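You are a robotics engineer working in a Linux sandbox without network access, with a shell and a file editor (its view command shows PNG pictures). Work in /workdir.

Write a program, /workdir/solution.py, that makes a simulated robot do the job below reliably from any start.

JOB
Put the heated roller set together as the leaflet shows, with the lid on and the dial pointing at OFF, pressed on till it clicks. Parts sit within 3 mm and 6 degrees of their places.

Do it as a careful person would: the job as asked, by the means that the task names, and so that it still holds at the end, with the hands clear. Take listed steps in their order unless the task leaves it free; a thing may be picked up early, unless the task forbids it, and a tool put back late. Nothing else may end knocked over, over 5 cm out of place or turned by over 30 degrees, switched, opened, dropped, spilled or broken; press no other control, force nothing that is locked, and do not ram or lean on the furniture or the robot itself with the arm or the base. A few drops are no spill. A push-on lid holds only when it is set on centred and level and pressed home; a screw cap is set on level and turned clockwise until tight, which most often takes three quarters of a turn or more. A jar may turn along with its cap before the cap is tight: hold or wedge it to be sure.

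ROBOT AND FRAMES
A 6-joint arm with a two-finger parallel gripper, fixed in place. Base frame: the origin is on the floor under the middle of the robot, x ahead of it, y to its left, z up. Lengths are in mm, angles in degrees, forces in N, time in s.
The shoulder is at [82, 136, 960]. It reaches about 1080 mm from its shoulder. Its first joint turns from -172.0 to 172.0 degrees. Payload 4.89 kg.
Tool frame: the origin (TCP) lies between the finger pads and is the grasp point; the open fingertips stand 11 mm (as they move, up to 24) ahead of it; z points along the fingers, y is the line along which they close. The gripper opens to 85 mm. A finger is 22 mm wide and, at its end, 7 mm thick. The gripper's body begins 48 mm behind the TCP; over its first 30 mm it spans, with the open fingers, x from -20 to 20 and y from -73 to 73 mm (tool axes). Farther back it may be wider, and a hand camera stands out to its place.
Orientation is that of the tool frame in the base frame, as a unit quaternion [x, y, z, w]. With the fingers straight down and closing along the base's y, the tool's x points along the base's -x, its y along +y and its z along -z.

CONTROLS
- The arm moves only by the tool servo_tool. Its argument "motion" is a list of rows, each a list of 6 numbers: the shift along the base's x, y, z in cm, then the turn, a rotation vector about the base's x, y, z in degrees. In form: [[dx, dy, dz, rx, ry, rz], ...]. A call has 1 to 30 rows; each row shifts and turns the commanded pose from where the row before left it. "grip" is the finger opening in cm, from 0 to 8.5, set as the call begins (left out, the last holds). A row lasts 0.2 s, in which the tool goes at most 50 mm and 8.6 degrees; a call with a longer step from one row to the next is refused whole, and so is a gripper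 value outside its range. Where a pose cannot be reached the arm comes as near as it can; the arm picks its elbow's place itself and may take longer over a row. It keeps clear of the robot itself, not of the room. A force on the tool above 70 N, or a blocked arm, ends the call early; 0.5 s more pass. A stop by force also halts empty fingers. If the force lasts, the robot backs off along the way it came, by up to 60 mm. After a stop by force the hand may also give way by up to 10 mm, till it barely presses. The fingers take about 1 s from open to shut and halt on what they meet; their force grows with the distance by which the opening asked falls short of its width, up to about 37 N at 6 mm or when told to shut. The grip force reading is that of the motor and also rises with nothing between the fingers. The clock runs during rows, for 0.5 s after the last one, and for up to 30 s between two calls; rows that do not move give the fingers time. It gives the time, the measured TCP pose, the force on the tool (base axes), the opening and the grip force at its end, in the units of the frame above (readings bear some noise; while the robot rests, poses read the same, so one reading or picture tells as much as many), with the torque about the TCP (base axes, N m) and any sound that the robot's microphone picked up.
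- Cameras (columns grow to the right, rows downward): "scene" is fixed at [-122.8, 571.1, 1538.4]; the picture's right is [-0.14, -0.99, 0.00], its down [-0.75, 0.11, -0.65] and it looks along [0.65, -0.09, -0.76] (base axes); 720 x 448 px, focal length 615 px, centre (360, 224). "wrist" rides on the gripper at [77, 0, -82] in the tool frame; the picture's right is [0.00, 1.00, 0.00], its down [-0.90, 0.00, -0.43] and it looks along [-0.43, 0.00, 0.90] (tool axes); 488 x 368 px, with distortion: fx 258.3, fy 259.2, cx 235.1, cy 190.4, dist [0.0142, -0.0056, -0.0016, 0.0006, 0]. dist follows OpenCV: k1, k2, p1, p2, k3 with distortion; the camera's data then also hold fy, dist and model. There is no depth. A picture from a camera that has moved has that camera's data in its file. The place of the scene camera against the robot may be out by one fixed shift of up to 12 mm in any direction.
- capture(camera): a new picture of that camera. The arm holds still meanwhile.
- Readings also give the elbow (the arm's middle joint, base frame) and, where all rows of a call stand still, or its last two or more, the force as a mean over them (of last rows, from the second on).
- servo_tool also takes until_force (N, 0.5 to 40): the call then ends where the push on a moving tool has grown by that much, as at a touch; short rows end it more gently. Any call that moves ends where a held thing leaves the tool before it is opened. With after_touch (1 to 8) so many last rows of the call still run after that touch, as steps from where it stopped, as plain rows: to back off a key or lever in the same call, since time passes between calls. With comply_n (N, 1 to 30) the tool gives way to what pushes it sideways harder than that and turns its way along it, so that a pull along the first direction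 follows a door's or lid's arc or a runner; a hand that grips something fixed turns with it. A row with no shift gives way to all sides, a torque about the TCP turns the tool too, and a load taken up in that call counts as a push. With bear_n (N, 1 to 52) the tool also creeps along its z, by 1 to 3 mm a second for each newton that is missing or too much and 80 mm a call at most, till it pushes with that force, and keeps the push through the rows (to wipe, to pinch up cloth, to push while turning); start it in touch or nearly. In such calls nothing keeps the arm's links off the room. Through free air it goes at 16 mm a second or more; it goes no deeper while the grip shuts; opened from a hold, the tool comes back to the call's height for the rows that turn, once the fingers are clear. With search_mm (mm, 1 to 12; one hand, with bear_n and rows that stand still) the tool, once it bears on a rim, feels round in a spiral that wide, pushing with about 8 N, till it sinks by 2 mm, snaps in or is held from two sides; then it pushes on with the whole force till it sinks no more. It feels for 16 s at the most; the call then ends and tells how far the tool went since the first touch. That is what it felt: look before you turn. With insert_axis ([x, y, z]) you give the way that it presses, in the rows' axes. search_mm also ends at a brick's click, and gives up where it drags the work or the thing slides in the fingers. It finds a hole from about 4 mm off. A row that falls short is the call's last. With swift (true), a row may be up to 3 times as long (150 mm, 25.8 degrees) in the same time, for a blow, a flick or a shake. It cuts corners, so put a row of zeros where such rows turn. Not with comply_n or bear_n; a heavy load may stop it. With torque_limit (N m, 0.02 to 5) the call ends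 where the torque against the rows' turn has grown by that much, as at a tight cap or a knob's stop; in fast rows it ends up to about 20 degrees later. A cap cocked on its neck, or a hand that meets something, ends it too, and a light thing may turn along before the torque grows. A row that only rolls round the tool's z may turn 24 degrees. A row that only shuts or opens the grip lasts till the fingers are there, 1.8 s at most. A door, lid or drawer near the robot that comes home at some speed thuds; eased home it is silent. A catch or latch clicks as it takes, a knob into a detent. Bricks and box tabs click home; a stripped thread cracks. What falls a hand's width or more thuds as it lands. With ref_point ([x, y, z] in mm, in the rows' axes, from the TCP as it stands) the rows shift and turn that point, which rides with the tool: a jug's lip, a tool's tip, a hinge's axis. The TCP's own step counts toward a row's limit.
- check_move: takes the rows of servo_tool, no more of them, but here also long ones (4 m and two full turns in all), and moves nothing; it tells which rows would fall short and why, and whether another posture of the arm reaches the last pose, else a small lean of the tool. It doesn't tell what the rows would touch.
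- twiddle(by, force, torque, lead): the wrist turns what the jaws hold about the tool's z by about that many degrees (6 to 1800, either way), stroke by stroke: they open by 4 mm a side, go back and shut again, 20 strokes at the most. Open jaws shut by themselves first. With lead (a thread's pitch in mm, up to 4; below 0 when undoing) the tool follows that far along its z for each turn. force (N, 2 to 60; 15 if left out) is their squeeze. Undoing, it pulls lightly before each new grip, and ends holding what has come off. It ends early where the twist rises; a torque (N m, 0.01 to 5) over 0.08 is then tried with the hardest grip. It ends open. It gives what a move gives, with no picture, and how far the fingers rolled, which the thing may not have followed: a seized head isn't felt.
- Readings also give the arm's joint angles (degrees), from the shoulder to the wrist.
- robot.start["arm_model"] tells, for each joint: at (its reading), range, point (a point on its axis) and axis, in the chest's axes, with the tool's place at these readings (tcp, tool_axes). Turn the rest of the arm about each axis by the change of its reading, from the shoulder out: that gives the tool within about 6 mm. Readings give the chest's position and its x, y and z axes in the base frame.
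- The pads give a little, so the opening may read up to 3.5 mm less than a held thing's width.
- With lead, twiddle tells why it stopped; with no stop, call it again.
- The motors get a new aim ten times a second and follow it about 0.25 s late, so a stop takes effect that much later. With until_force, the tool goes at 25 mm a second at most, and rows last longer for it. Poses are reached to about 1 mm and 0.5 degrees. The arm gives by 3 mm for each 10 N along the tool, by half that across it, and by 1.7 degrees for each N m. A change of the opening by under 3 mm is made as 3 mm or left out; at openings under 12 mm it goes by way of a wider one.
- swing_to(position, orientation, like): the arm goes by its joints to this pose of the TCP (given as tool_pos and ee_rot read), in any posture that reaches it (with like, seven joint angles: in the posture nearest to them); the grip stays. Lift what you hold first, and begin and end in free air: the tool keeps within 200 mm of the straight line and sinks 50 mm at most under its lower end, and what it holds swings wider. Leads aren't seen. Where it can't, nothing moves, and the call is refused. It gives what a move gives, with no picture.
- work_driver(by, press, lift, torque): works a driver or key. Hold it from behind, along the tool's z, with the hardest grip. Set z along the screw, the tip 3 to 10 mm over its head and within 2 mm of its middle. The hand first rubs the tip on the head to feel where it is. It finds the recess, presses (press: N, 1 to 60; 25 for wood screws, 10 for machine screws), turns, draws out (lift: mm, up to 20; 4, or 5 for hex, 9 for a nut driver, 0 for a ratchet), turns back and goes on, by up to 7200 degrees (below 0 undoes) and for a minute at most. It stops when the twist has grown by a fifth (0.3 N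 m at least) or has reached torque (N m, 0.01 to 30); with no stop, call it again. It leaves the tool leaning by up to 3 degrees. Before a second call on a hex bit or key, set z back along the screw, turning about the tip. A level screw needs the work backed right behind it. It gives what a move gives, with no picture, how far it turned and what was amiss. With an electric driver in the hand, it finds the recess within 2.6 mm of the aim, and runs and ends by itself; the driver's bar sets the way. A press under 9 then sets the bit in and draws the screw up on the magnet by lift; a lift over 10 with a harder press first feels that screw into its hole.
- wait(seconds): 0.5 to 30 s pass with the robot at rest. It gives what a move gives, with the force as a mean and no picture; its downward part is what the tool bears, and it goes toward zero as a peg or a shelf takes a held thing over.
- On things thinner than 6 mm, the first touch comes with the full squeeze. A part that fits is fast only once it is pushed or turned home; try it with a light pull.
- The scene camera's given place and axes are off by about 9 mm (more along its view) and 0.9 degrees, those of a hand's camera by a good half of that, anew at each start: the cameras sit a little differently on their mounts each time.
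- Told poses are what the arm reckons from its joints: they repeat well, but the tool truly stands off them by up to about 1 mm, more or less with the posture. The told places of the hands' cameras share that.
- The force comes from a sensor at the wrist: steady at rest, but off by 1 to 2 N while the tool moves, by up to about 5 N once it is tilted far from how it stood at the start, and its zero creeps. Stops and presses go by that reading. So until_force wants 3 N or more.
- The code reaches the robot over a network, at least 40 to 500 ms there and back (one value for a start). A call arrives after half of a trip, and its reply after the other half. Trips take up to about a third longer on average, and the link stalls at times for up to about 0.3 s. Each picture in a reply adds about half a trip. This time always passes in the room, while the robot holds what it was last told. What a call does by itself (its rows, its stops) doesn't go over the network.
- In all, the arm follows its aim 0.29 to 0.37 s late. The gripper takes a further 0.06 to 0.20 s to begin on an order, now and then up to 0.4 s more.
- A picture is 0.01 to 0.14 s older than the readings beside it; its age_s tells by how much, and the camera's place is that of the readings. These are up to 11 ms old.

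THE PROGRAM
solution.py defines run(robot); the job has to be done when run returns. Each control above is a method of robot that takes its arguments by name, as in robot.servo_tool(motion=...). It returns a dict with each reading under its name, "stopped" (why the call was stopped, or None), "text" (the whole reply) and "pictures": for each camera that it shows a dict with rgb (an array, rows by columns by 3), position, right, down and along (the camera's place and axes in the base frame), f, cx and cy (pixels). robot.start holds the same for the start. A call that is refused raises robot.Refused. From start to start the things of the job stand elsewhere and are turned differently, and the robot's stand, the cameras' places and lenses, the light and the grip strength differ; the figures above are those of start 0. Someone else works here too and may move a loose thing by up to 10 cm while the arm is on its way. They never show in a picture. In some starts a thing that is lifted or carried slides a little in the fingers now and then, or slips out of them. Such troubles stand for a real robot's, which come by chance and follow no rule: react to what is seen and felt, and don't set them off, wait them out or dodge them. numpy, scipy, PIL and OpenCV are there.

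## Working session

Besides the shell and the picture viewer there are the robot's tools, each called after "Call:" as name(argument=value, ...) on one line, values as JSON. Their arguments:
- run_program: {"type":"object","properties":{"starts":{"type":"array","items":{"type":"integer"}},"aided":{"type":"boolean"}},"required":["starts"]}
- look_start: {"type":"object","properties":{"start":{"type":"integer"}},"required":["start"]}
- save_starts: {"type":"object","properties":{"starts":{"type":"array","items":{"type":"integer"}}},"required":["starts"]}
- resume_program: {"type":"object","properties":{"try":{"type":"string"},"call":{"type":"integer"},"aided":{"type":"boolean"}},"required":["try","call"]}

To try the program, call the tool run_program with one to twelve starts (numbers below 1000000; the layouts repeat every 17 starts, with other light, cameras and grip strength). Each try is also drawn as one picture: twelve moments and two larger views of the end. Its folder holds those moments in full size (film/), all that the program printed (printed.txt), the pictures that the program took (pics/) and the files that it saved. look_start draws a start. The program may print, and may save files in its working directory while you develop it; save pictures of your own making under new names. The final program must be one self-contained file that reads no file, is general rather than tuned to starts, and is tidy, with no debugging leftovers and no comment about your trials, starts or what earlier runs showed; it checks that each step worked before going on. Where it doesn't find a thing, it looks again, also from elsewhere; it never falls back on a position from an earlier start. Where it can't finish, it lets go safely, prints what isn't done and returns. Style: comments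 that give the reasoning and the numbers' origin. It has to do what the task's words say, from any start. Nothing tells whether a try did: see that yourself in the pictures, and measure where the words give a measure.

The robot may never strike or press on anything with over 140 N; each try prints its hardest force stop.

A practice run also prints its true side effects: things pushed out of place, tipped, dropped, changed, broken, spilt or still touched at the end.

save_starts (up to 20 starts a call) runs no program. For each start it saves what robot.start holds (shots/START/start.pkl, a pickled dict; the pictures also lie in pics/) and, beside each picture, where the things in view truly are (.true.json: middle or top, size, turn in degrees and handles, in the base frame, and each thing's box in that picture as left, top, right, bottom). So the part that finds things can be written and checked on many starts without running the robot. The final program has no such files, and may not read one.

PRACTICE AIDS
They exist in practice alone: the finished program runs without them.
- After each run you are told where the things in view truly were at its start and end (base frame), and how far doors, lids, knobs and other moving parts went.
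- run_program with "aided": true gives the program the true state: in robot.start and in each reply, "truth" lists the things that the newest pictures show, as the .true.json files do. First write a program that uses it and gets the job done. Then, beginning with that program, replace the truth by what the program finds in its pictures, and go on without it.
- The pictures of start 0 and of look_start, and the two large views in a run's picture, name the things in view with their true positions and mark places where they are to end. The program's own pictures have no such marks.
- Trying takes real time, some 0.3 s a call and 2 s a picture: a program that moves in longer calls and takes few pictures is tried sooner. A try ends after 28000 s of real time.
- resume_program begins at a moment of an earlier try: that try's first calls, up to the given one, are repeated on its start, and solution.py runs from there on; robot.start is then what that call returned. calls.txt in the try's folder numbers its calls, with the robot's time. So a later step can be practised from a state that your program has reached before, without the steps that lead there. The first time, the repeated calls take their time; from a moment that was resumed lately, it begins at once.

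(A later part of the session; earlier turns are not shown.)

```bash
cd /workdir; ls; ls src dev; wc -l src/* dev/*.py; cat src/a_head.py src/b_geom.py src/d_view.py
```

```text
dev
pics
runs
shots
solution.py
src
start0
dev:
cal0.py
lib0.py
mech0.py
mont.py
pk.py
v0.py

src:
a_head.py
b_geom.py
d_view.py
e_arm.py
   18 src/a_head.py
   65 src/b_geom.py
   99 src/d_view.py
  197 src/e_arm.py
   43 dev/cal0.py
   38 dev/lib0.py
   94 dev/mech0.py
   11 dev/mont.py
    9 dev/pk.py
   29 dev/v0.py
  603 total
"""Puts the heated roller set together: guard, back rollers, their clamps, front
rollers, their clamps, dial (at OFF, pressed till it snaps), lid.

The scene camera only says roughly where the set lies.  All measuring is done with
the wrist camera, by fitting the parts' known outlines to its pictures; the camera's
mount is calibrated on the base's printed marks first.  Every part is measured before
it is taken, again in the fingers before it is fitted, and once more in its seat.

Lengths are in mm, angles in degrees, forces in N.  Poses are 4 x 4 matrices.
"""
import itertools

import cv2
import numpy as np
from scipy import ndimage
from scipy.optimize import least_squares
from scipy.spatial.transform import Rotation


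# ---------------------------------------------------------------- geometry

UP = np.array([0.0, 0.0, 1.0])
inv = np.linalg.inv
norm = np.linalg.norm


def shift(x, y=0.0, z=0.0):
    T = np.eye(4)
    T[:3, 3] = (x, y, z) if np.isscalar(x) else x
    return T


def turn(rotvec):
    """A rotation by a vector in degrees; a plain number turns about z."""
    T = np.eye(4)
    vector = rotvec * UP if np.isscalar(rotvec) else rotvec
    T[:3, :3] = cv2.Rodrigues(np.radians(np.asarray(vector, float)))[0]
    return T


def rotvec(T):
    return Rotation.from_matrix(T[..., :3, :3]).as_rotvec(degrees=True)


def motion(six):
    return shift(six[:3]) @ turn(six[3:6])


def apply(T, points):
    return np.asarray(points, float) @ T[:3, :3].T + T[:3, 3]


def wrap(angle):
    return (angle + 180.0) % 360.0 - 180.0


def heading(vector):
    return float(np.degrees(np.arctan2(vector[1], vector[0])))


def direction(angle):
    a = np.radians(angle)
    return np.stack([np.cos(a), np.sin(a), np.zeros_like(a)], -1)


def unit(v):
    return v / (norm(v, axis=-1, keepdims=True) + 1e-9)


def tilt(T):
    """Angle between a part's axis and the vertical."""
    return float(np.degrees(np.arccos(np.clip(T[2, 2], -1, 1))))


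def hand(yaw, lean=0.0):
    """Fingers down with the camera on the side of `yaw`.  A lean tips the fingers about
    their closing line towards that side, so the camera comes over them."""
    return turn(yaw) @ turn([0, -lean, 0]) @ np.diag([1.0, -1.0, -1.0, 1.0])


class Failed(Exception):
    """A step that cannot be finished."""


# ---------------------------------------------------------------- pictures

# Hue range and least saturation of the parts' colours; daylight shifts hues by 15 degrees.
COLOURS = {"pink": (300, 348, 0.36), "blue": (198, 225, 0.52),
           "yellow": (42, 75, 0.48), "purple": (240, 285, 0.36)}


class View:
    """One picture with its camera.  `fix` is the calibration: the camera's true pose in
    the frame of its told one.  `tool` and `width` say where the fingers were."""

    def __init__(self, picture, fix=np.eye(4), tool=None, width=None):
        self.rgb = picture["rgb"].astype(np.float32)
        self.hsv = cv2.cvtColor(self.rgb / 255, cv2.COLOR_RGB2HSV)
        self.told = shift(picture["position"])
        axes = np.column_stack([picture[k] for k in ("right", "down", "along")])
        self.told[:3, :3] = Rotation.from_matrix(axes).as_matrix()
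        self.camera = self.told @ fix
        self.focal = np.array([picture["f"], picture.get("fy", picture["f"])])
        self.centre = np.array([picture["cx"], picture["cy"]])
        self.lens = np.array(picture.get("dist", np.zeros(5)), float)
        self.tool, self.width = tool, width

    @property
    def eye(self):
        return self.camera[:3, 3]

    def bend(self, x, y):
        k1, k2, p1, p2, k3 = self.lens
        r2 = np.minimum(x * x + y * y, 2.5)
        gain = 1 + r2 * (k1 + r2 * (k2 + r2 * k3))
        return np.stack([x * gain + 2 * p1 * x * y + p2 * (r2 + 2 * x * x),
                         y * gain + p1 * (r2 + 2 * y * y) + 2 * p2 * x * y], -1)

    def project(self, points, camera=None):
        camera = self.camera if camera is None else camera
        q = (np.asarray(points, float) - camera[:3, 3]) @ camera[:3, :3]
        depth = np.maximum(q[..., 2], 1.0)
        return self.bend(q[..., 0] / depth, q[..., 1] / depth) * self.focal + self.centre

    def ray(self, pixels):
        xy = seen = (np.asarray(pixels, float) - self.centre) / self.focal
        for _ in range(3):
            xy = xy + seen - self.bend(xy[..., 0], xy[..., 1])
        return unit(np.concatenate([xy, np.ones_like(xy[..., :1])], -1) @ self.camera[:3, :3].T)

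    def on_level(self, pixels, z):
        ray = self.ray(pixels)
        return self.eye + ray * (z - self.eye[2]) / np.minimum(ray[..., 2:], -0.02)

    def scale(self, point):
        """Pixels per mm at a point."""
        return self.focal[0] / max((point - self.eye) @ self.camera[:3, 2], 1.0)

    def inside(self, pixels, margin=2):
        size = np.array(self.rgb.shape[1::-1])
        return ((pixels >= margin) & (pixels <= size - 1 - margin)).all(-1)

    def sample(self, image, pixels):
        maps = pixels.reshape(-1, pixels.shape[-2], 2).astype(np.float32)
        values = cv2.remap(image, maps, None, cv2.INTER_LINEAR, borderMode=cv2.BORDER_REPLICATE)
        return values.reshape(pixels.shape[:-1] + image.shape[2:])

    def colour(self, name):
        return has_colour(self.hsv, name)


def has_colour(hsv, name):
    low, high, saturation = COLOURS[name]
    return (hsv[..., 0] > low) & (hsv[..., 0] < high) & (hsv[..., 1] > saturation) & (hsv[..., 2] > 0.1)


def blobs(mask, least=4):
    """Connected patches of a mask, each as its pixels (column, row)."""
    labels, _ = ndimage.label(mask)
    for number, box in enumerate(ndimage.find_objects(labels), 1):
        rows, columns = np.nonzero(labels[box] == number)
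        if len(rows) >= least:
            yield np.column_stack([columns + box[1].start, rows + box[0].start])


def rough_centre(view, table):
    """Middle of the densest group of roller-sized coloured spots within the arm's reach."""
    spots = []
    for name in COLOURS:
        for pixels in blobs(view.colour(name)):
            point = view.on_level(pixels.mean(0), table + 30)
            area = len(pixels) / view.scale(point) ** 2
            # A dial shows about 550 square mm, a large roller about 2300.
            if 350 < area < 3200 and 300 < norm(point[:2]) < 1250:
                spots.append(point)
    if len(spots) < 3:
        return None
    spots = np.array(spots)
    near = norm(spots - spots[:, None], axis=-1) < 420
    group = spots[near[near.sum(1).argmax()]]
    return (group.min(0) + group.max(0)) / 2
```

```bash
cd /workdir; cat src/e_arm.py; cat dev/mech0.py
```

```text
# ---------------------------------------------------------------- arm

def fingertip(width):
    """How far the fingertips stand ahead of the TCP: they swing on 57 mm links, from
    11 mm when open to 24 mm when shut."""
    return 24.0 - 57.0 + np.sqrt(57.0 ** 2 - (width / 2 - 6.0) ** 2)


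def hand_balls(width):
    """The hand as balls (x, y, z, radius) in the tool frame.  Sizes are the given ones;
    those of the links and the camera are read off pictures and rounded up."""
    tip, half = fingertip(width), width / 2
    balls = []
    for side in (-1, 1):
        balls += [(x, side * (half + 3.5), tip - 3.5 - z, 3.5)
                  for x in (-7.5, 0, 7.5) for z in (0, 7.5, 15, 22.5, 30)]
        balls += [(x, side * (half + 8), tip - z, 5) for x in (-3, 3) for z in (11, 19, 27)]
        balls += [(x, side * (half + 10), tip - 42, 9) for x in (-8, 8)]
        balls += [(x, side * (0.7 * half + 25), tip - 55, 11) for x in (-8, 8)]
    balls += [(0, y, -66, 22) for y in (-52, -26, 0, 26, 52)]
    balls += [(0, 0, z, 44) for z in (-110, -150, -195)]
    balls += [(45, 0, -110, 20), (83, 0, -95, 28)]
    return np.array(balls, float)


class Arm:
    """Moves the tool, and keeps count of the commanded pose that the rows start from."""

    ROLL_LIMIT = 170.0   # the last joint ends at 175
    ELBOW_SPARE = 7.0    # this much short of full stretch leaves the elbow bent by 15 degrees

    def __init__(self, robot):
        self.robot = robot
        model = robot.start["arm_model"]
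        point = np.array(model["point"]) + robot.start["chest position"]
        across = np.array(model["axis"][1])
        flat = lambda v: norm(v - across * (v @ across))
        self.root = point[0]
        self.offset = (point[6] - point[0]) @ across
        self.stretch = flat(point[3] - point[1]) + flat(point[4] - point[3])
        self.wrist = abs((point[6] - point[5]) @ model["axis"][5])
        self.hand = (np.array(model["tcp"]) - model["point"][5]) @ model["axis"][6]
        self.reading = robot.start
        self.opening = robot.start["gripper_width"]
        self.goal = self.pose
        self.heard = []

    @property
    def pose(self):
        T = shift(self.reading["tool_pos"])
        T[:3, :3] = Rotation.from_quat(self.reading["ee_rot"]).as_matrix()
        return T

    @property
    def width(self):
        return self.reading["gripper_width"]

    @property
    def force(self):
        return np.array(self.reading["ft_force"], float)

    def posture(self, T):
        """For tool poses: stretch to spare, last joint's angle, and balls round the wrist."""
        z = T[..., :3, 2]
        centre = T[..., :3, 3] - self.hand * z
        d = centre - self.root
        r = np.maximum(np.hypot(d[..., 0], d[..., 1]), self.offset + 1)
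        first = np.degrees(np.arctan2(d[..., 1], d[..., 0]) - np.arcsin(self.offset / r))
        out, across = direction(first), direction(first + 90)
        back = unit(np.cross(across, z))
        joint = centre + self.wrist * back
        spare = self.stretch - np.hypot(((joint - self.root) * out).sum(-1),
                                        joint[..., 2] - self.root[2])
        y = T[..., :3, 1]
        zero = np.cross(z, back)
        roll = np.degrees(np.arctan2((np.cross(zero, y) * z).sum(-1), (zero * y).sum(-1)))
        forearm = joint - self.offset * across
        return spare, roll, np.stack([centre, joint, forearm, forearm - 120 * out], -2)

    def reaches(self, T):
        spare, roll, _ = self.posture(T)
        return (spare > self.ELBOW_SPARE) & (abs(roll) < self.ROLL_LIMIT)

    def inward(self, point):
        """Heading from a point to the arm's first axis."""
        return heading(self.root - point[:3])

    def call(self, rows, **options):
        self.reading = self.robot.servo_tool(motion=rows, **options)
        self.heard += [line for line in self.reading["text"].splitlines()
                       if line.startswith("heard")]
        return self.reading["stopped"]

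    def follow(self, path, speed=200.0, until_force=None):
        """Goes through finely spaced poses; False if something stopped it on the way.
        A last row of zeros lets the arm, which is 0.35 s late, come to rest."""
        path = np.array([self.goal, *path])
        steps = np.maximum(norm(np.diff(path[:, :3, 3], axis=0), axis=1) / (0.2 * speed),
                           norm(rotvec(path[1:] @ inv(path[:-1])), axis=1) / 7.5)
        clock = np.concatenate([[0], np.cumsum(steps + 1e-9)])
        # Two rows each to gather and to lose speed keep a held part from being jerked.
        ramp = 0 if until_force else 2
        count = int(np.ceil(clock[-1])) + ramp
        pace = np.minimum(np.arange(1, count + 1), np.arange(count, 0, -1)).clip(0, ramp + 1)
        poses = [self.goal]
        for s in np.interp(np.cumsum(pace) / pace.sum() * clock[-1], clock, range(len(path))):
            i = min(int(s), len(path) - 2)
            poses.append(between(path[i], path[i + 1], s - i))
        poses.append(poses[-1])
        options = {"until_force": until_force} if until_force else {}
        for i in range(0, len(poses) - 1, 30):
            part = poses[i:i + 31]
            rows = [[*((b[:3, 3] - a[:3, 3]) / 10).tolist(), *rotvec(b @ inv(a)).tolist()]
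                    for a, b in zip(part, part[1:])]
            stopped = self.call(rows, **options)
            if stopped:
                self.resume(part, stopped)
                return False
        self.goal = poses[-1]
        return True

    def resume(self, poses, reason):
        """Works out where the commanded pose lies after a stop."""
        self.goal = self.pose
        if "row's line" in reason:
            a, b = poses[0], poses[-1]
            way = b[:3, 3] - a[:3, 3]
            self.goal = between(a, b, (self.goal[:3, 3] - a[:3, 3]) @ way / (way @ way + 1e-9))

    def settle(self):
        """In free air: lets the count of the commanded pose creep towards the reading.  The
        joints move in steps worth about 1 mm, so one reading is trusted by a fifth only."""
        off = norm(self.pose[:3, 3] - self.goal[:3, 3])
        self.goal = between(self.goal, self.pose, 0.2 if off < 2.5 else 1.0)

    def line(self, goal, speed=200.0, until_force=None):
        return self.follow([goal], speed, until_force)

    def rise(self, height, speed=100.0, until_force=None):
        return self.line(shift(0, 0, height) @ self.goal, speed, until_force)

    def travel(self, goal, height, room):
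        """Up to `height`, across, and down to the goal.  `room(poses)` gives the free space
        round the hand; where that or the reach runs out, the way bends towards the robot."""
        a, b = (shift(0, 0, max(0.0, height - T[2, 3])) @ T for T in (self.goal, goal))
        path = self.swing(a, b)
        need = min(12.0, room(np.array([a, b])).min() - 1)
        pulls = np.array([direction(self.inward(T[:3, 3])) for T in path])
        bend = np.zeros(len(path))
        for _ in range(40):
            bent = path.copy()
            bent[:, :3, 3] += bend[:, None] * pulls
            bad = (self.posture(bent)[0] < self.ELBOW_SPARE - 1) | (room(bent) < need)
            if not bad.any():
                break
            bend[bad] += 8
            index = np.arange(len(bend))
            bend = (bend - 6.0 * abs(index - index[:, None])).max(1)
        else:
            raise Failed("no clear way for the hand")
        for leg in (bent[:1], bent[1:], [goal]):
            far = max(norm(T[:3, 3] - self.goal[:3, 3]) + norm(rotvec(T @ inv(self.goal)))
                      for T in leg)
            if far > 0.05 and not self.follow(leg):
                raise Failed("the arm was stopped on its way: " + self.reading["stopped"])
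        self.settle()

    def swing(self, a, b):
        """Poses from a to b, turned about the vertical the way that the last joint allows."""
        q = Rotation.from_matrix((b @ inv(a))[:3, :3]).as_quat()
        twist = wrap(2 * np.degrees(np.arctan2(q[2], q[3])))
        for angle in (twist, twist - np.copysign(360, twist)):
            count = 2 + int(max(norm(b[:3, 3] - a[:3, 3]) / 15, abs(angle) / 4, 4))
            unturned = turn(-angle) @ b
            path = np.array([turn(s * angle) @ between(a, unturned, s)
                             for s in np.linspace(0, 1, count)])
            path[:, :3, 3] = np.linspace(a[:3, 3], b[:3, 3], count)
            roll = self.posture(path)[1]
            if abs(np.diff(roll)).max() < 90 and abs(roll[1:-1]).max() < self.ROLL_LIMIT + 4:
                return path
        middle = (a[:3, 3] + b[:3, 3]) / 2
        via = shift(middle) @ hand(self.inward(middle))
        if np.allclose(via[:3, :3], a[:3, :3], atol=0.1) or np.allclose(via[:3, :3], b[:3, :3], atol=0.1):
            raise Failed("the wrist cannot turn that way")
        return np.concatenate([self.swing(a, via), self.swing(via, b)[1:]])

    def grip(self, width):
        self.opening = width
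        self.call([[0.0] * 6] * 2, grip=width / 10)


def between(a, b, share):
    T = turn(share * rotvec(b @ inv(a))) @ a
    T[:3, 3] = a[:3, 3] + share * (b[:3, 3] - a[:3, 3])
    return T

import numpy as np, cv2, pickle, json, time
from scipy.spatial.transform import Rotation as Rot
def down(yaw):
    # tool pointing down; tool x (camera side) points along yaw
    c,s=np.cos(np.radians(yaw)),np.sin(np.radians(yaw))
    x=np.array([c,s,0.]); z=np.array([0,0,-1.]); return np.column_stack([x,np.cross(z,x),z])
CAM_T=np.array([77.,0,-82]); CAM_R=np.array([[0,1,0],[-0.9024,0,-0.4309],[-0.4309,0,0.9024]]).T
def cam_pose(eye,target,downhint):
    a=np.array(target,float)-eye; a/=np.linalg.norm(a)
    r=np.cross(downhint,a); r/=np.linalg.norm(r); d=np.cross(a,r)
    R=np.column_stack([r,d,a])@CAM_R.T
    return np.array(eye)-R@CAM_T,R
class Arm:
    def __init__(s,robot):
        s.r=robot; s.last=robot.start; s.n=0
    @property
    def p(s): return np.array(s.last['tool_pos'])
    @property
    def R(s): return Rot.from_quat(s.last['ee_rot']).as_matrix()
    def servo(s,**k):
        s.last=s.r.servo_tool(**k)
        if s.last['stopped']: print('STOP',s.last['stopped'])
        return s.last
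    def move(s,p,R=None,step=45,**k):
        R=s.R if R is None else R
        d=np.array(p)-s.p; rv=Rot.from_matrix(R@s.R.T).as_rotvec(degrees=True)
        n=int(max(1,np.ceil(np.linalg.norm(d)/step),np.ceil(np.linalg.norm(rv)/8)))
        row=[*(d/n/10),*(rv/n)]
        row=[float(x) for x in row]
        while n>0:
            m=min(n,30); n-=m
            r=s.servo(motion=[row]*m,**k)
            if r['stopped']: break
        return r
    def snap(s,name,cam='wrist'):
        r=s.r.capture(camera=cam)
        pickle.dump(r,open(name+'.pkl','wb'))
        return r
def wrap(a): return (a+180)%360-180
class B(Arm):
    def __init__(s,r):
        super().__init__(r); s.cp=s.p; s.cy=np.degrees(np.arctan2(s.R[1,0],s.R[0,0]))
    def go(s,p,yaw=None,step=40,**k):
        p=np.array(p,float); d=p-s.cp
        if yaw is None: dy=0
        else:
            j=s.last['joint angles']; a0=np.degrees(np.arctan2(s.cp[1],s.cp[0]));a1=np.degrees(np.arctan2(p[1],p[0]))
            dy=wrap(yaw-s.cy); j7=j[6]+(a1-a0)-dy
            dy+=j7-wrap(j7)
        n=int(max(1,np.ceil(np.linalg.norm(d)/step),np.ceil(abs(dy)/8)))
        row=[float(x) for x in [*(d/n/10),0,0,dy/n]]
        while n>0:
            m=min(n,29); n-=m
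            r=s.servo(motion=[row]*m+([[0]*6] if n==0 else []),**k)
            if r['stopped']: break
        s.cp=p; s.cy+=dy
        if r['stopped']: s.cp=s.p
        return r
    def rep(s,t):
        l=s.last; print(t,l['time'],l['tool_pos'],(s.p-s.cp).round(1),'F',l['ft_force'],'T',l['wrist_torque'],'w',l['gripper_width'],l['grasp_force'],l['joint angles'][6],[x for x in l['text'].split('\n') if x.split(':')[0] not in ('time','tool_pos','ee_rot','ft_force','wrist_torque','gripper_width','grasp_force','joint angles','elbow','chest position','chest axes',"joints allow a turn about the tool's z of")])
    def grip(s,w): return s.servo(motion=[[0]*6]*2,grip=w/10)
def rz(a,v):
    c,s=np.cos(np.radians(a)),np.sin(np.radians(a)); return np.array([c*v[0]-s*v[1],s*v[0]+c*v[1]])
def run(robot):
    A=B(robot)
    by=39.55; bp=np.array([547,577.1])
    def job(name,xy,yaw,z,w,loc,pyaw,dz,ent,force=10,sq=0):
        A.go([*A.cp[:2],930]); A.go([*xy,930],yaw,grip=(w+20)/10); A.go([*xy,z+45]); A.snap(name+'_a'); A.go([*xy,z],until_force=8); A.rep(name+' down'); A.snap(name+'_b')
        A.grip(sq); A.rep('grip'); A.snap(name+'_c')
        A.go([*xy,z+160]); A.rep('lift'); A.snap(name+'_d')
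        t=bp+rz(by,loc)
        A.go([*t,z+160],pyaw); A.go([*t,z+dz+ent+8]); A.rep('above'); A.snap(name+'_e')
        A.go([*t,z+dz+ent-6],until_force=force,step=3); A.rep('enter')
        A.go([*t,z+dz-2],until_force=force,step=4); A.rep('in')
        if name=='dial':
            for i in range(6):
                A.go(A.cp-[0,0,2],until_force=30,step=2); A.rep('press')
        A.snap(name+'_f')
        A.grip(w+6); A.rep('open'); A.go(A.cp+[0,0,70]); A.rep('up'); A.snap(name+'_g')
        print([(x['name'],x['centre'],x['yaw'],x['tilt']) for x in A.last['truth'] if np.linalg.norm(np.array(x['centre'][:2])-t)<30])
    job('guard',np.array([433.8,765])+rz(-43,[0,-26.5]),-43-90,772,6,[0,-6.7],by-90,38,48)
    job('rL1',[368.6,535],220,796,34,[-54,46.3],by-90,42,44)
    job('rM',[288.6,722],220,796,28,[0,46.3],by-90,42,44)
    job('rL2',[455,409],220,796,34,[54,46.3],by-90,42,44)
    job('cM',np.array([291,534])+rz(-128,[0,-2]),-128-90,783,33,[0,46.3],by-90,45,53)
    job('cL1',np.array([408,477])+rz(-14,[0,-2.3]),-14-90,783,39,[-54,46.3],by-90,45,53)
    job('cL2',np.array([406,361])+rz(105,[0,-2.3]),105+90,783,39,[54,46.3],by+90,45,53)
    job('rS1',[500.6,342],220,796,23,[-44,-6.7],by-90,42,44)
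    job('rS2',[261,646],220,796,23,[44,-6.7],by-90,42,44)
    job('cS1',np.array([408,663])+rz(-106,[0,-1.7]),-106-90,783,29,[-44,-6.7],by-90,45,53)
    job('cS2',np.array([282,471])+rz(36,[0,-1.7]),36-90,783,29,[44,-6.7],by-90,45,53)
    job('dial',[635,285],270,768,26,[21.7,-60.6],270+99+by-180+180,38,9)
    job('lid',[712,455],126,839,12,[0,19.8],by+180,38,60)
    A.go(A.cp+[0,0,50]); A.snap('end')
```

```bash
cd /workdir; cat dev/lib0.py dev/v0.py dev/cal0.py dev/mont.py dev/pk.py; ls runs; cat shots/0/pics/*scene.true.json | head -c 3500
```

```text
import numpy as np, cv2, pickle, json, time
from scipy.spatial.transform import Rotation as Rot
def down(yaw):
    # tool pointing down; tool x (camera side) points along yaw
    c,s=np.cos(np.radians(yaw)),np.sin(np.radians(yaw))
    x=np.array([c,s,0.]); z=np.array([0,0,-1.]); return np.column_stack([x,np.cross(z,x),z])
CAM_T=np.array([77.,0,-82]); CAM_R=np.array([[0,1,0],[-0.9024,0,-0.4309],[-0.4309,0,0.9024]]).T
def cam_pose(eye,target,downhint):
    a=np.array(target,float)-eye; a/=np.linalg.norm(a)
    r=np.cross(downhint,a); r/=np.linalg.norm(r); d=np.cross(a,r)
    R=np.column_stack([r,d,a])@CAM_R.T
    return np.array(eye)-R@CAM_T,R
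class Arm:
    def __init__(s,robot):
        s.r=robot; s.last=robot.start; s.n=0
    @property
    def p(s): return np.array(s.last['tool_pos'])
    @property
    def R(s): return Rot.from_quat(s.last['ee_rot']).as_matrix()
    def servo(s,**k):
        s.last=s.r.servo_tool(**k)
        if s.last['stopped']: print('STOP',s.last['stopped'])
        return s.last
    def move(s,p,R=None,step=45,**k):
        R=s.R if R is None else R
        d=np.array(p)-s.p; rv=Rot.from_matrix(R@s.R.T).as_rotvec(degrees=True)
        n=int(max(1,np.ceil(np.linalg.norm(d)/step),np.ceil(np.linalg.norm(rv)/8)))
        row=[*(d/n/10),*(rv/n)]
        row=[float(x) for x in row]
        while n>0:
            m=min(n,30); n-=m
            r=s.servo(motion=[row]*m,**k)
            if r['stopped']: break
        return r
    def snap(s,name,cam='wrist'):
        r=s.r.capture(camera=cam)
        pickle.dump(r,open(name+'.pkl','wb'))
        return r
import numpy as np, cv2, pickle, glob, json
from scipy.spatial.transform import Rotation as Rot
from scipy.optimize import least_squares
from scipy import ndimage as ndi
class V:
    cal=np.zeros(6)
    def __init__(s,p):
        s.rgb=p['rgb']; s.im=p['rgb'].astype(np.float32)
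        s.R0=Rot.from_matrix(np.column_stack([p['right'],p['down'],p['along']])).as_matrix(); s.t0=np.array(p['position'],float)
        s.f=np.array([p['f'],p.get('fy',p['f'])]); s.c=np.array([p['cx'],p['cy']]); s.d=np.array(p.get('dist',[0]*5),float)
    def pose(s,cal=None):
        cal=s.cal if cal is None else cal
        return s.R0@Rot.from_rotvec(cal[3:6],degrees=True).as_matrix(), s.t0+s.R0@cal[:3]
    def proj(s,P,cal=None):
        R,t=s.pose(cal); q=(np.asarray(P,float)-t)@R
        z=np.maximum(q[...,2],1e-3); x=q[...,0]/z;y=q[...,1]/z; r2=np.minimum(x*x+y*y,2.5)
        k1,k2,p1,p2,k3=s.d; g=1+r2*(k1+r2*(k2+r2*k3))
        uv=np.stack([x*g+2*p1*x*y+p2*(r2+2*x*x), y*g+p1*(r2+2*y*y)+2*p2*x*y],-1)
        return uv*s.f+s.c
    def ortho(s,c,yaw,w,h,res):
        a=np.radians(yaw); ex=np.array([np.cos(a),np.sin(a),0]);ey=np.array([-np.sin(a),np.cos(a),0])
        X,Y=np.meshgrid(np.arange(-w/2,w/2+1e-6,res),np.arange(h/2,-h/2-1e-6,-res))
        uv=s.proj(np.array(c)+X[...,None]*ex+Y[...,None]*ey).astype(np.float32)
        return cv2.remap(s.rgb,uv[...,0],uv[...,1],cv2.INTER_CUBIC)
def load(run):
    out={}
    for f in glob.glob(run+'/*.pkl'):
        r=pickle.load(open(f,'rb')); out[f.split('/')[-1][:-4]]=V(r['pictures']['wrist'])
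    return out
import sys; sys.path.insert(0,'dev')
from v0 import *
vs=load('runs/004_start0')
a=np.radians(40)
pts=[[455,409,796],[369,535,796],[289,722,796],[501,342,796],[261,646,796],[547-72*np.cos(a)+62*np.sin(a),577-72*np.sin(a)-62*np.cos(a),776]]
rad=[7,7,6,5,5,5]
P=np.array(pts,float)
def measure():
  obs=[]
  for n,v in vs.items():
    for j,p in enumerate(P):
        uv=v.proj(p)
        if not(15<uv[0]<470 and 15<uv[1]<235): continue
        R,t=v.pose()
        if (t-p)[2]/np.linalg.norm(t-p)<0.6: continue
        res=.25;o=v.ortho(p,0,40,40,res).astype(np.float32)
        if j<5:
            g=o.min(2); sat=1-g/(o.max(2)+1)
            m=(sat<0.3)&(g>100)
        else:
            m=(o[...,0]>o[...,1]*1.25)
        l,k=ndi.label(m)
        for i in range(1,k+1):
            mm=l==i
            if mm[0].any() or mm[-1].any() or mm[:,0].any() or mm[:,-1].any(): continue
            A=mm.sum()*res*res
            if A<40 or A>220: continue
            g=o.min(2) if j<5 else -o[...,1]
            hi=np.median(g[ndi.binary_erosion(mm,iterations=5)]); ring=ndi.binary_dilation(mm,iterations=8)&~ndi.binary_dilation(mm,iterations=5); lo=np.median(g[ring])
            w=np.clip(((g-lo)/(hi-lo)-.25)*2,0,1)*ndi.binary_dilation(mm,iterations=5)
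            cy,cx=ndi.center_of_mass(w)
            q=p+[cx*res-20,20-cy*res,0]
            obs.append((n,j,v.proj(q),np.sqrt(w.sum()*res*res/np.pi)))
  return obs
for it in range(3):
    obs=measure()
    def f(x): return np.concatenate([vs[n].proj(x[6:].reshape(-1,3)[j],x[:6])-uv for n,j,uv,_ in obs])
    r=least_squares(f,np.r_[V.cal,P.ravel()],loss='soft_l1',f_scale=.3)
    V.cal=r.x[:6];P=r.x[6:].reshape(-1,3)
    print(len(obs),V.cal.round(2),np.sqrt(np.mean(r.fun**2)),np.median(abs(r.fun)));print(P.round(2))
for j in range(6): print(j,np.median([o[3] for o in obs if o[1]==j]))
for o,e in zip(obs,r.fun.reshape(-1,2)): print(o[0],o[1],o[2].round(),e.round(2))
np.save('/tmp/cal.npy',V.cal)
import sys,cv2,numpy as np
# mont.py out cols scale files...
out,cols,sc=sys.argv[1],int(sys.argv[2]),float(sys.argv[3])
ims=[]
for f in sys.argv[4:]:
    im=cv2.imread(f); im=cv2.resize(im,None,fx=sc,fy=sc,interpolation=cv2.INTER_CUBIC if sc>1 else cv2.INTER_AREA)
    cv2.putText(im,f.split('/')[-1][:-4],(3,14),0,.5,(0,0,255),1); ims.append(im)
H=max(i.shape[0] for i in ims);W=max(i.shape[1] for i in ims)
ims=[cv2.copyMakeBorder(i,0,H-i.shape[0],0,W-i.shape[1],0) for i in ims]
while len(ims)%cols: ims.append(ims[0]*0)
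cv2.imwrite(out,np.vstack([np.hstack(ims[i:i+cols]) for i in range(0,len(ims),cols)]))
import sys,cv2,numpy as np,pickle
out,cols,sc,run=sys.argv[1],int(sys.argv[2]),float(sys.argv[3]),sys.argv[4]
ims=[]
for f in sys.argv[5:]:
    im=pickle.load(open(f'{run}/{f}.pkl','rb'))['pictures']['wrist']['rgb'][:,:,::-1]
    im=cv2.resize(im,None,fx=sc,fy=sc,interpolation=cv2.INTER_CUBIC if sc>1 else cv2.INTER_AREA)
    cv2.putText(im,f,(3,14),0,.5,(0,0,255),1); ims.append(im)
while len(ims)%cols: ims.append(ims[0]*0)
cv2.imwrite(out,np.vstack([np.hstack(ims[i:i+cols]) for i in range(0,len(ims),cols)]))
002_start7
003_start0
004_start0
005_start0
006_start0
007_start0
008_start0
{"time_s": 0.0, "things": [{"name": "heated roller base", "centre": [547.0, 577.0, 783.0], "size": [190.0, 170.0, 86.0], "yaw": 40.0, "tilt": 0, "foot_top_z": [740.0, 826.0], "box": [228, 163, 380, 289]}, {"name": "grey heat guard", "centre": [434.0, 765.0, 754.0], "size": [166.0, 106.0, 28.0], "yaw": -43.0, "tilt": 0, "foot_top_z": [740.0, 768.0], "box": [122, 245, 250, 355]}, {"name": "large heated roller", "centre": [455.0, 409.0, 768.0], "size": [40.0, 40.0, 56.0], "yaw": -180.0, "tilt": 0, "foot_top_z": [740.0, 796.0], "box": [401, 233, 427, 272]}, {"name": "large roller clamp", "centre": [408.0, 477.0, 758.0], "size": [39.0, 34.0, 36.0], "yaw": -14.0, "tilt": 0, "foot_top_z": [740.0, 776.0], "box": [365, 267, 389, 303]}, {"name": "medium heated roller", "centre": [289.0, 722.0, 768.0], "size": [34.0, 34.0, 56.0], "yaw": 50.0, "tilt": 0, "foot_top_z": [740.0, 796.0], "box": [196, 353, 226, 393]}, {"name": "medium roller clamp", "centre": [291.0, 534.0, 758.0], "size": [33.0, 29.0, 36.0], "yaw": -128.0, "tilt": 0, "foot_top_z": [740.0, 776.0], "box": [335, 342, 360, 376]}, {"name": "large heated roller",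 "centre": [369.0, 535.0, 768.0], "size": [40.0, 40.0, 56.0], "yaw": -39.0, "tilt": 0, "foot_top_z": [740.0, 796.0], "box": [328, 287, 355, 329]}, {"name": "large roller clamp", "centre": [406.0, 361.0, 758.0], "size": [39.0, 34.0, 36.0], "yaw": 105.0, "tilt": 0, "foot_top_z": [740.0, 776.0], "box": [436, 260, 465, 294]}, {"name": "small heated roller", "centre": [501.0, 342.0, 768.0], "size": [29.0, 29.0, 56.0], "yaw": -18.0, "tilt": 0, "foot_top_z": [740.0, 796.0], "box": [440, 209, 459, 243]}, {"name": "small roller clamp", "centre": [408.0, 663.0, 758.0], "size": [29.0, 25.0, 36.0], "yaw": -106.0, "tilt": 0, "foot_top_z": [740.0, 776.0], "box": [242, 284, 264, 312]}, {"name": "small heated roller", "centre": [261.0, 646.0, 768.0], "size": [29.0, 29.0, 56.0], "yaw": -78.0, "tilt": 0, "foot_top_z": [740.0, 796.0], "box": [256, 367, 280, 403]}, {"name": "small roller clamp", "centre": [282.0, 471.0, 758.0], "size": [29.0, 25.0, 36.0], "yaw": 36.0, "tilt": 0, "foot_top_z": [740.0, 776.0], "box": [384, 342, 406, 373]}, {"name": "clear roller lid", "centre": [712.0, 455.0, 785.0], "size": [175.0, 115.0, 90.0], "yaw": 126.0, "tilt": 0, "foot_top_z": [740.0, 830.0], "box": [307, 93, 421, 194]}, {"name": "purple heat dial", "centre": [635.0, 285.0, 748.0], "size": [26.0, 26.0, 17.0], "yaw": -99.0, "tilt": 0, "foot_top_z": [740.0, 757.0], "box": [456, 165, 472, 181]}, {"name": "folded pink t-shirt", "centre": [785.0, 213.0, 770.0], "size": [163.0, 178.0, 20.0], "yaw": -44.0, "tilt": 0, "foot_top_z": [758.0, 782.0], "box": [434, 78, 538, 144]}, {"name": "folded teal t-shirt", "centre": [776.0, 209.0, 750.0], "size": [163.0, 178.0, 20.0], "yaw": -46.0, "tilt": 0, "foot_top_z": [738.0, 762.0], "box": [434, 113, 538, 155]}]}
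```

```bash
cd /workdir; python dev/mont.py /tmp/m.png 3 0.9 $(for i in 0 1 2 3 4 5 6 7 8; do ls shots/$i/pics/*scene.png; done); python dev/mont.py /tmp/m2.png 3 0.9 $(for i in 9 10 11 12 13 14 15 16; do ls shots/$i/pics/*scene.png; done); python dev/pk.py /tmp/m3.png 4 1 runs/006_start0 guard_a guard_c guard_e guard_g rL1_a rL1_c rL1_e rL1_g cL1_a cL1_c cL1_e cL1_g dial_a dial_c dial_e dial_g lid_a lid_c lid_e lid_g
```

```text
(no output)
```

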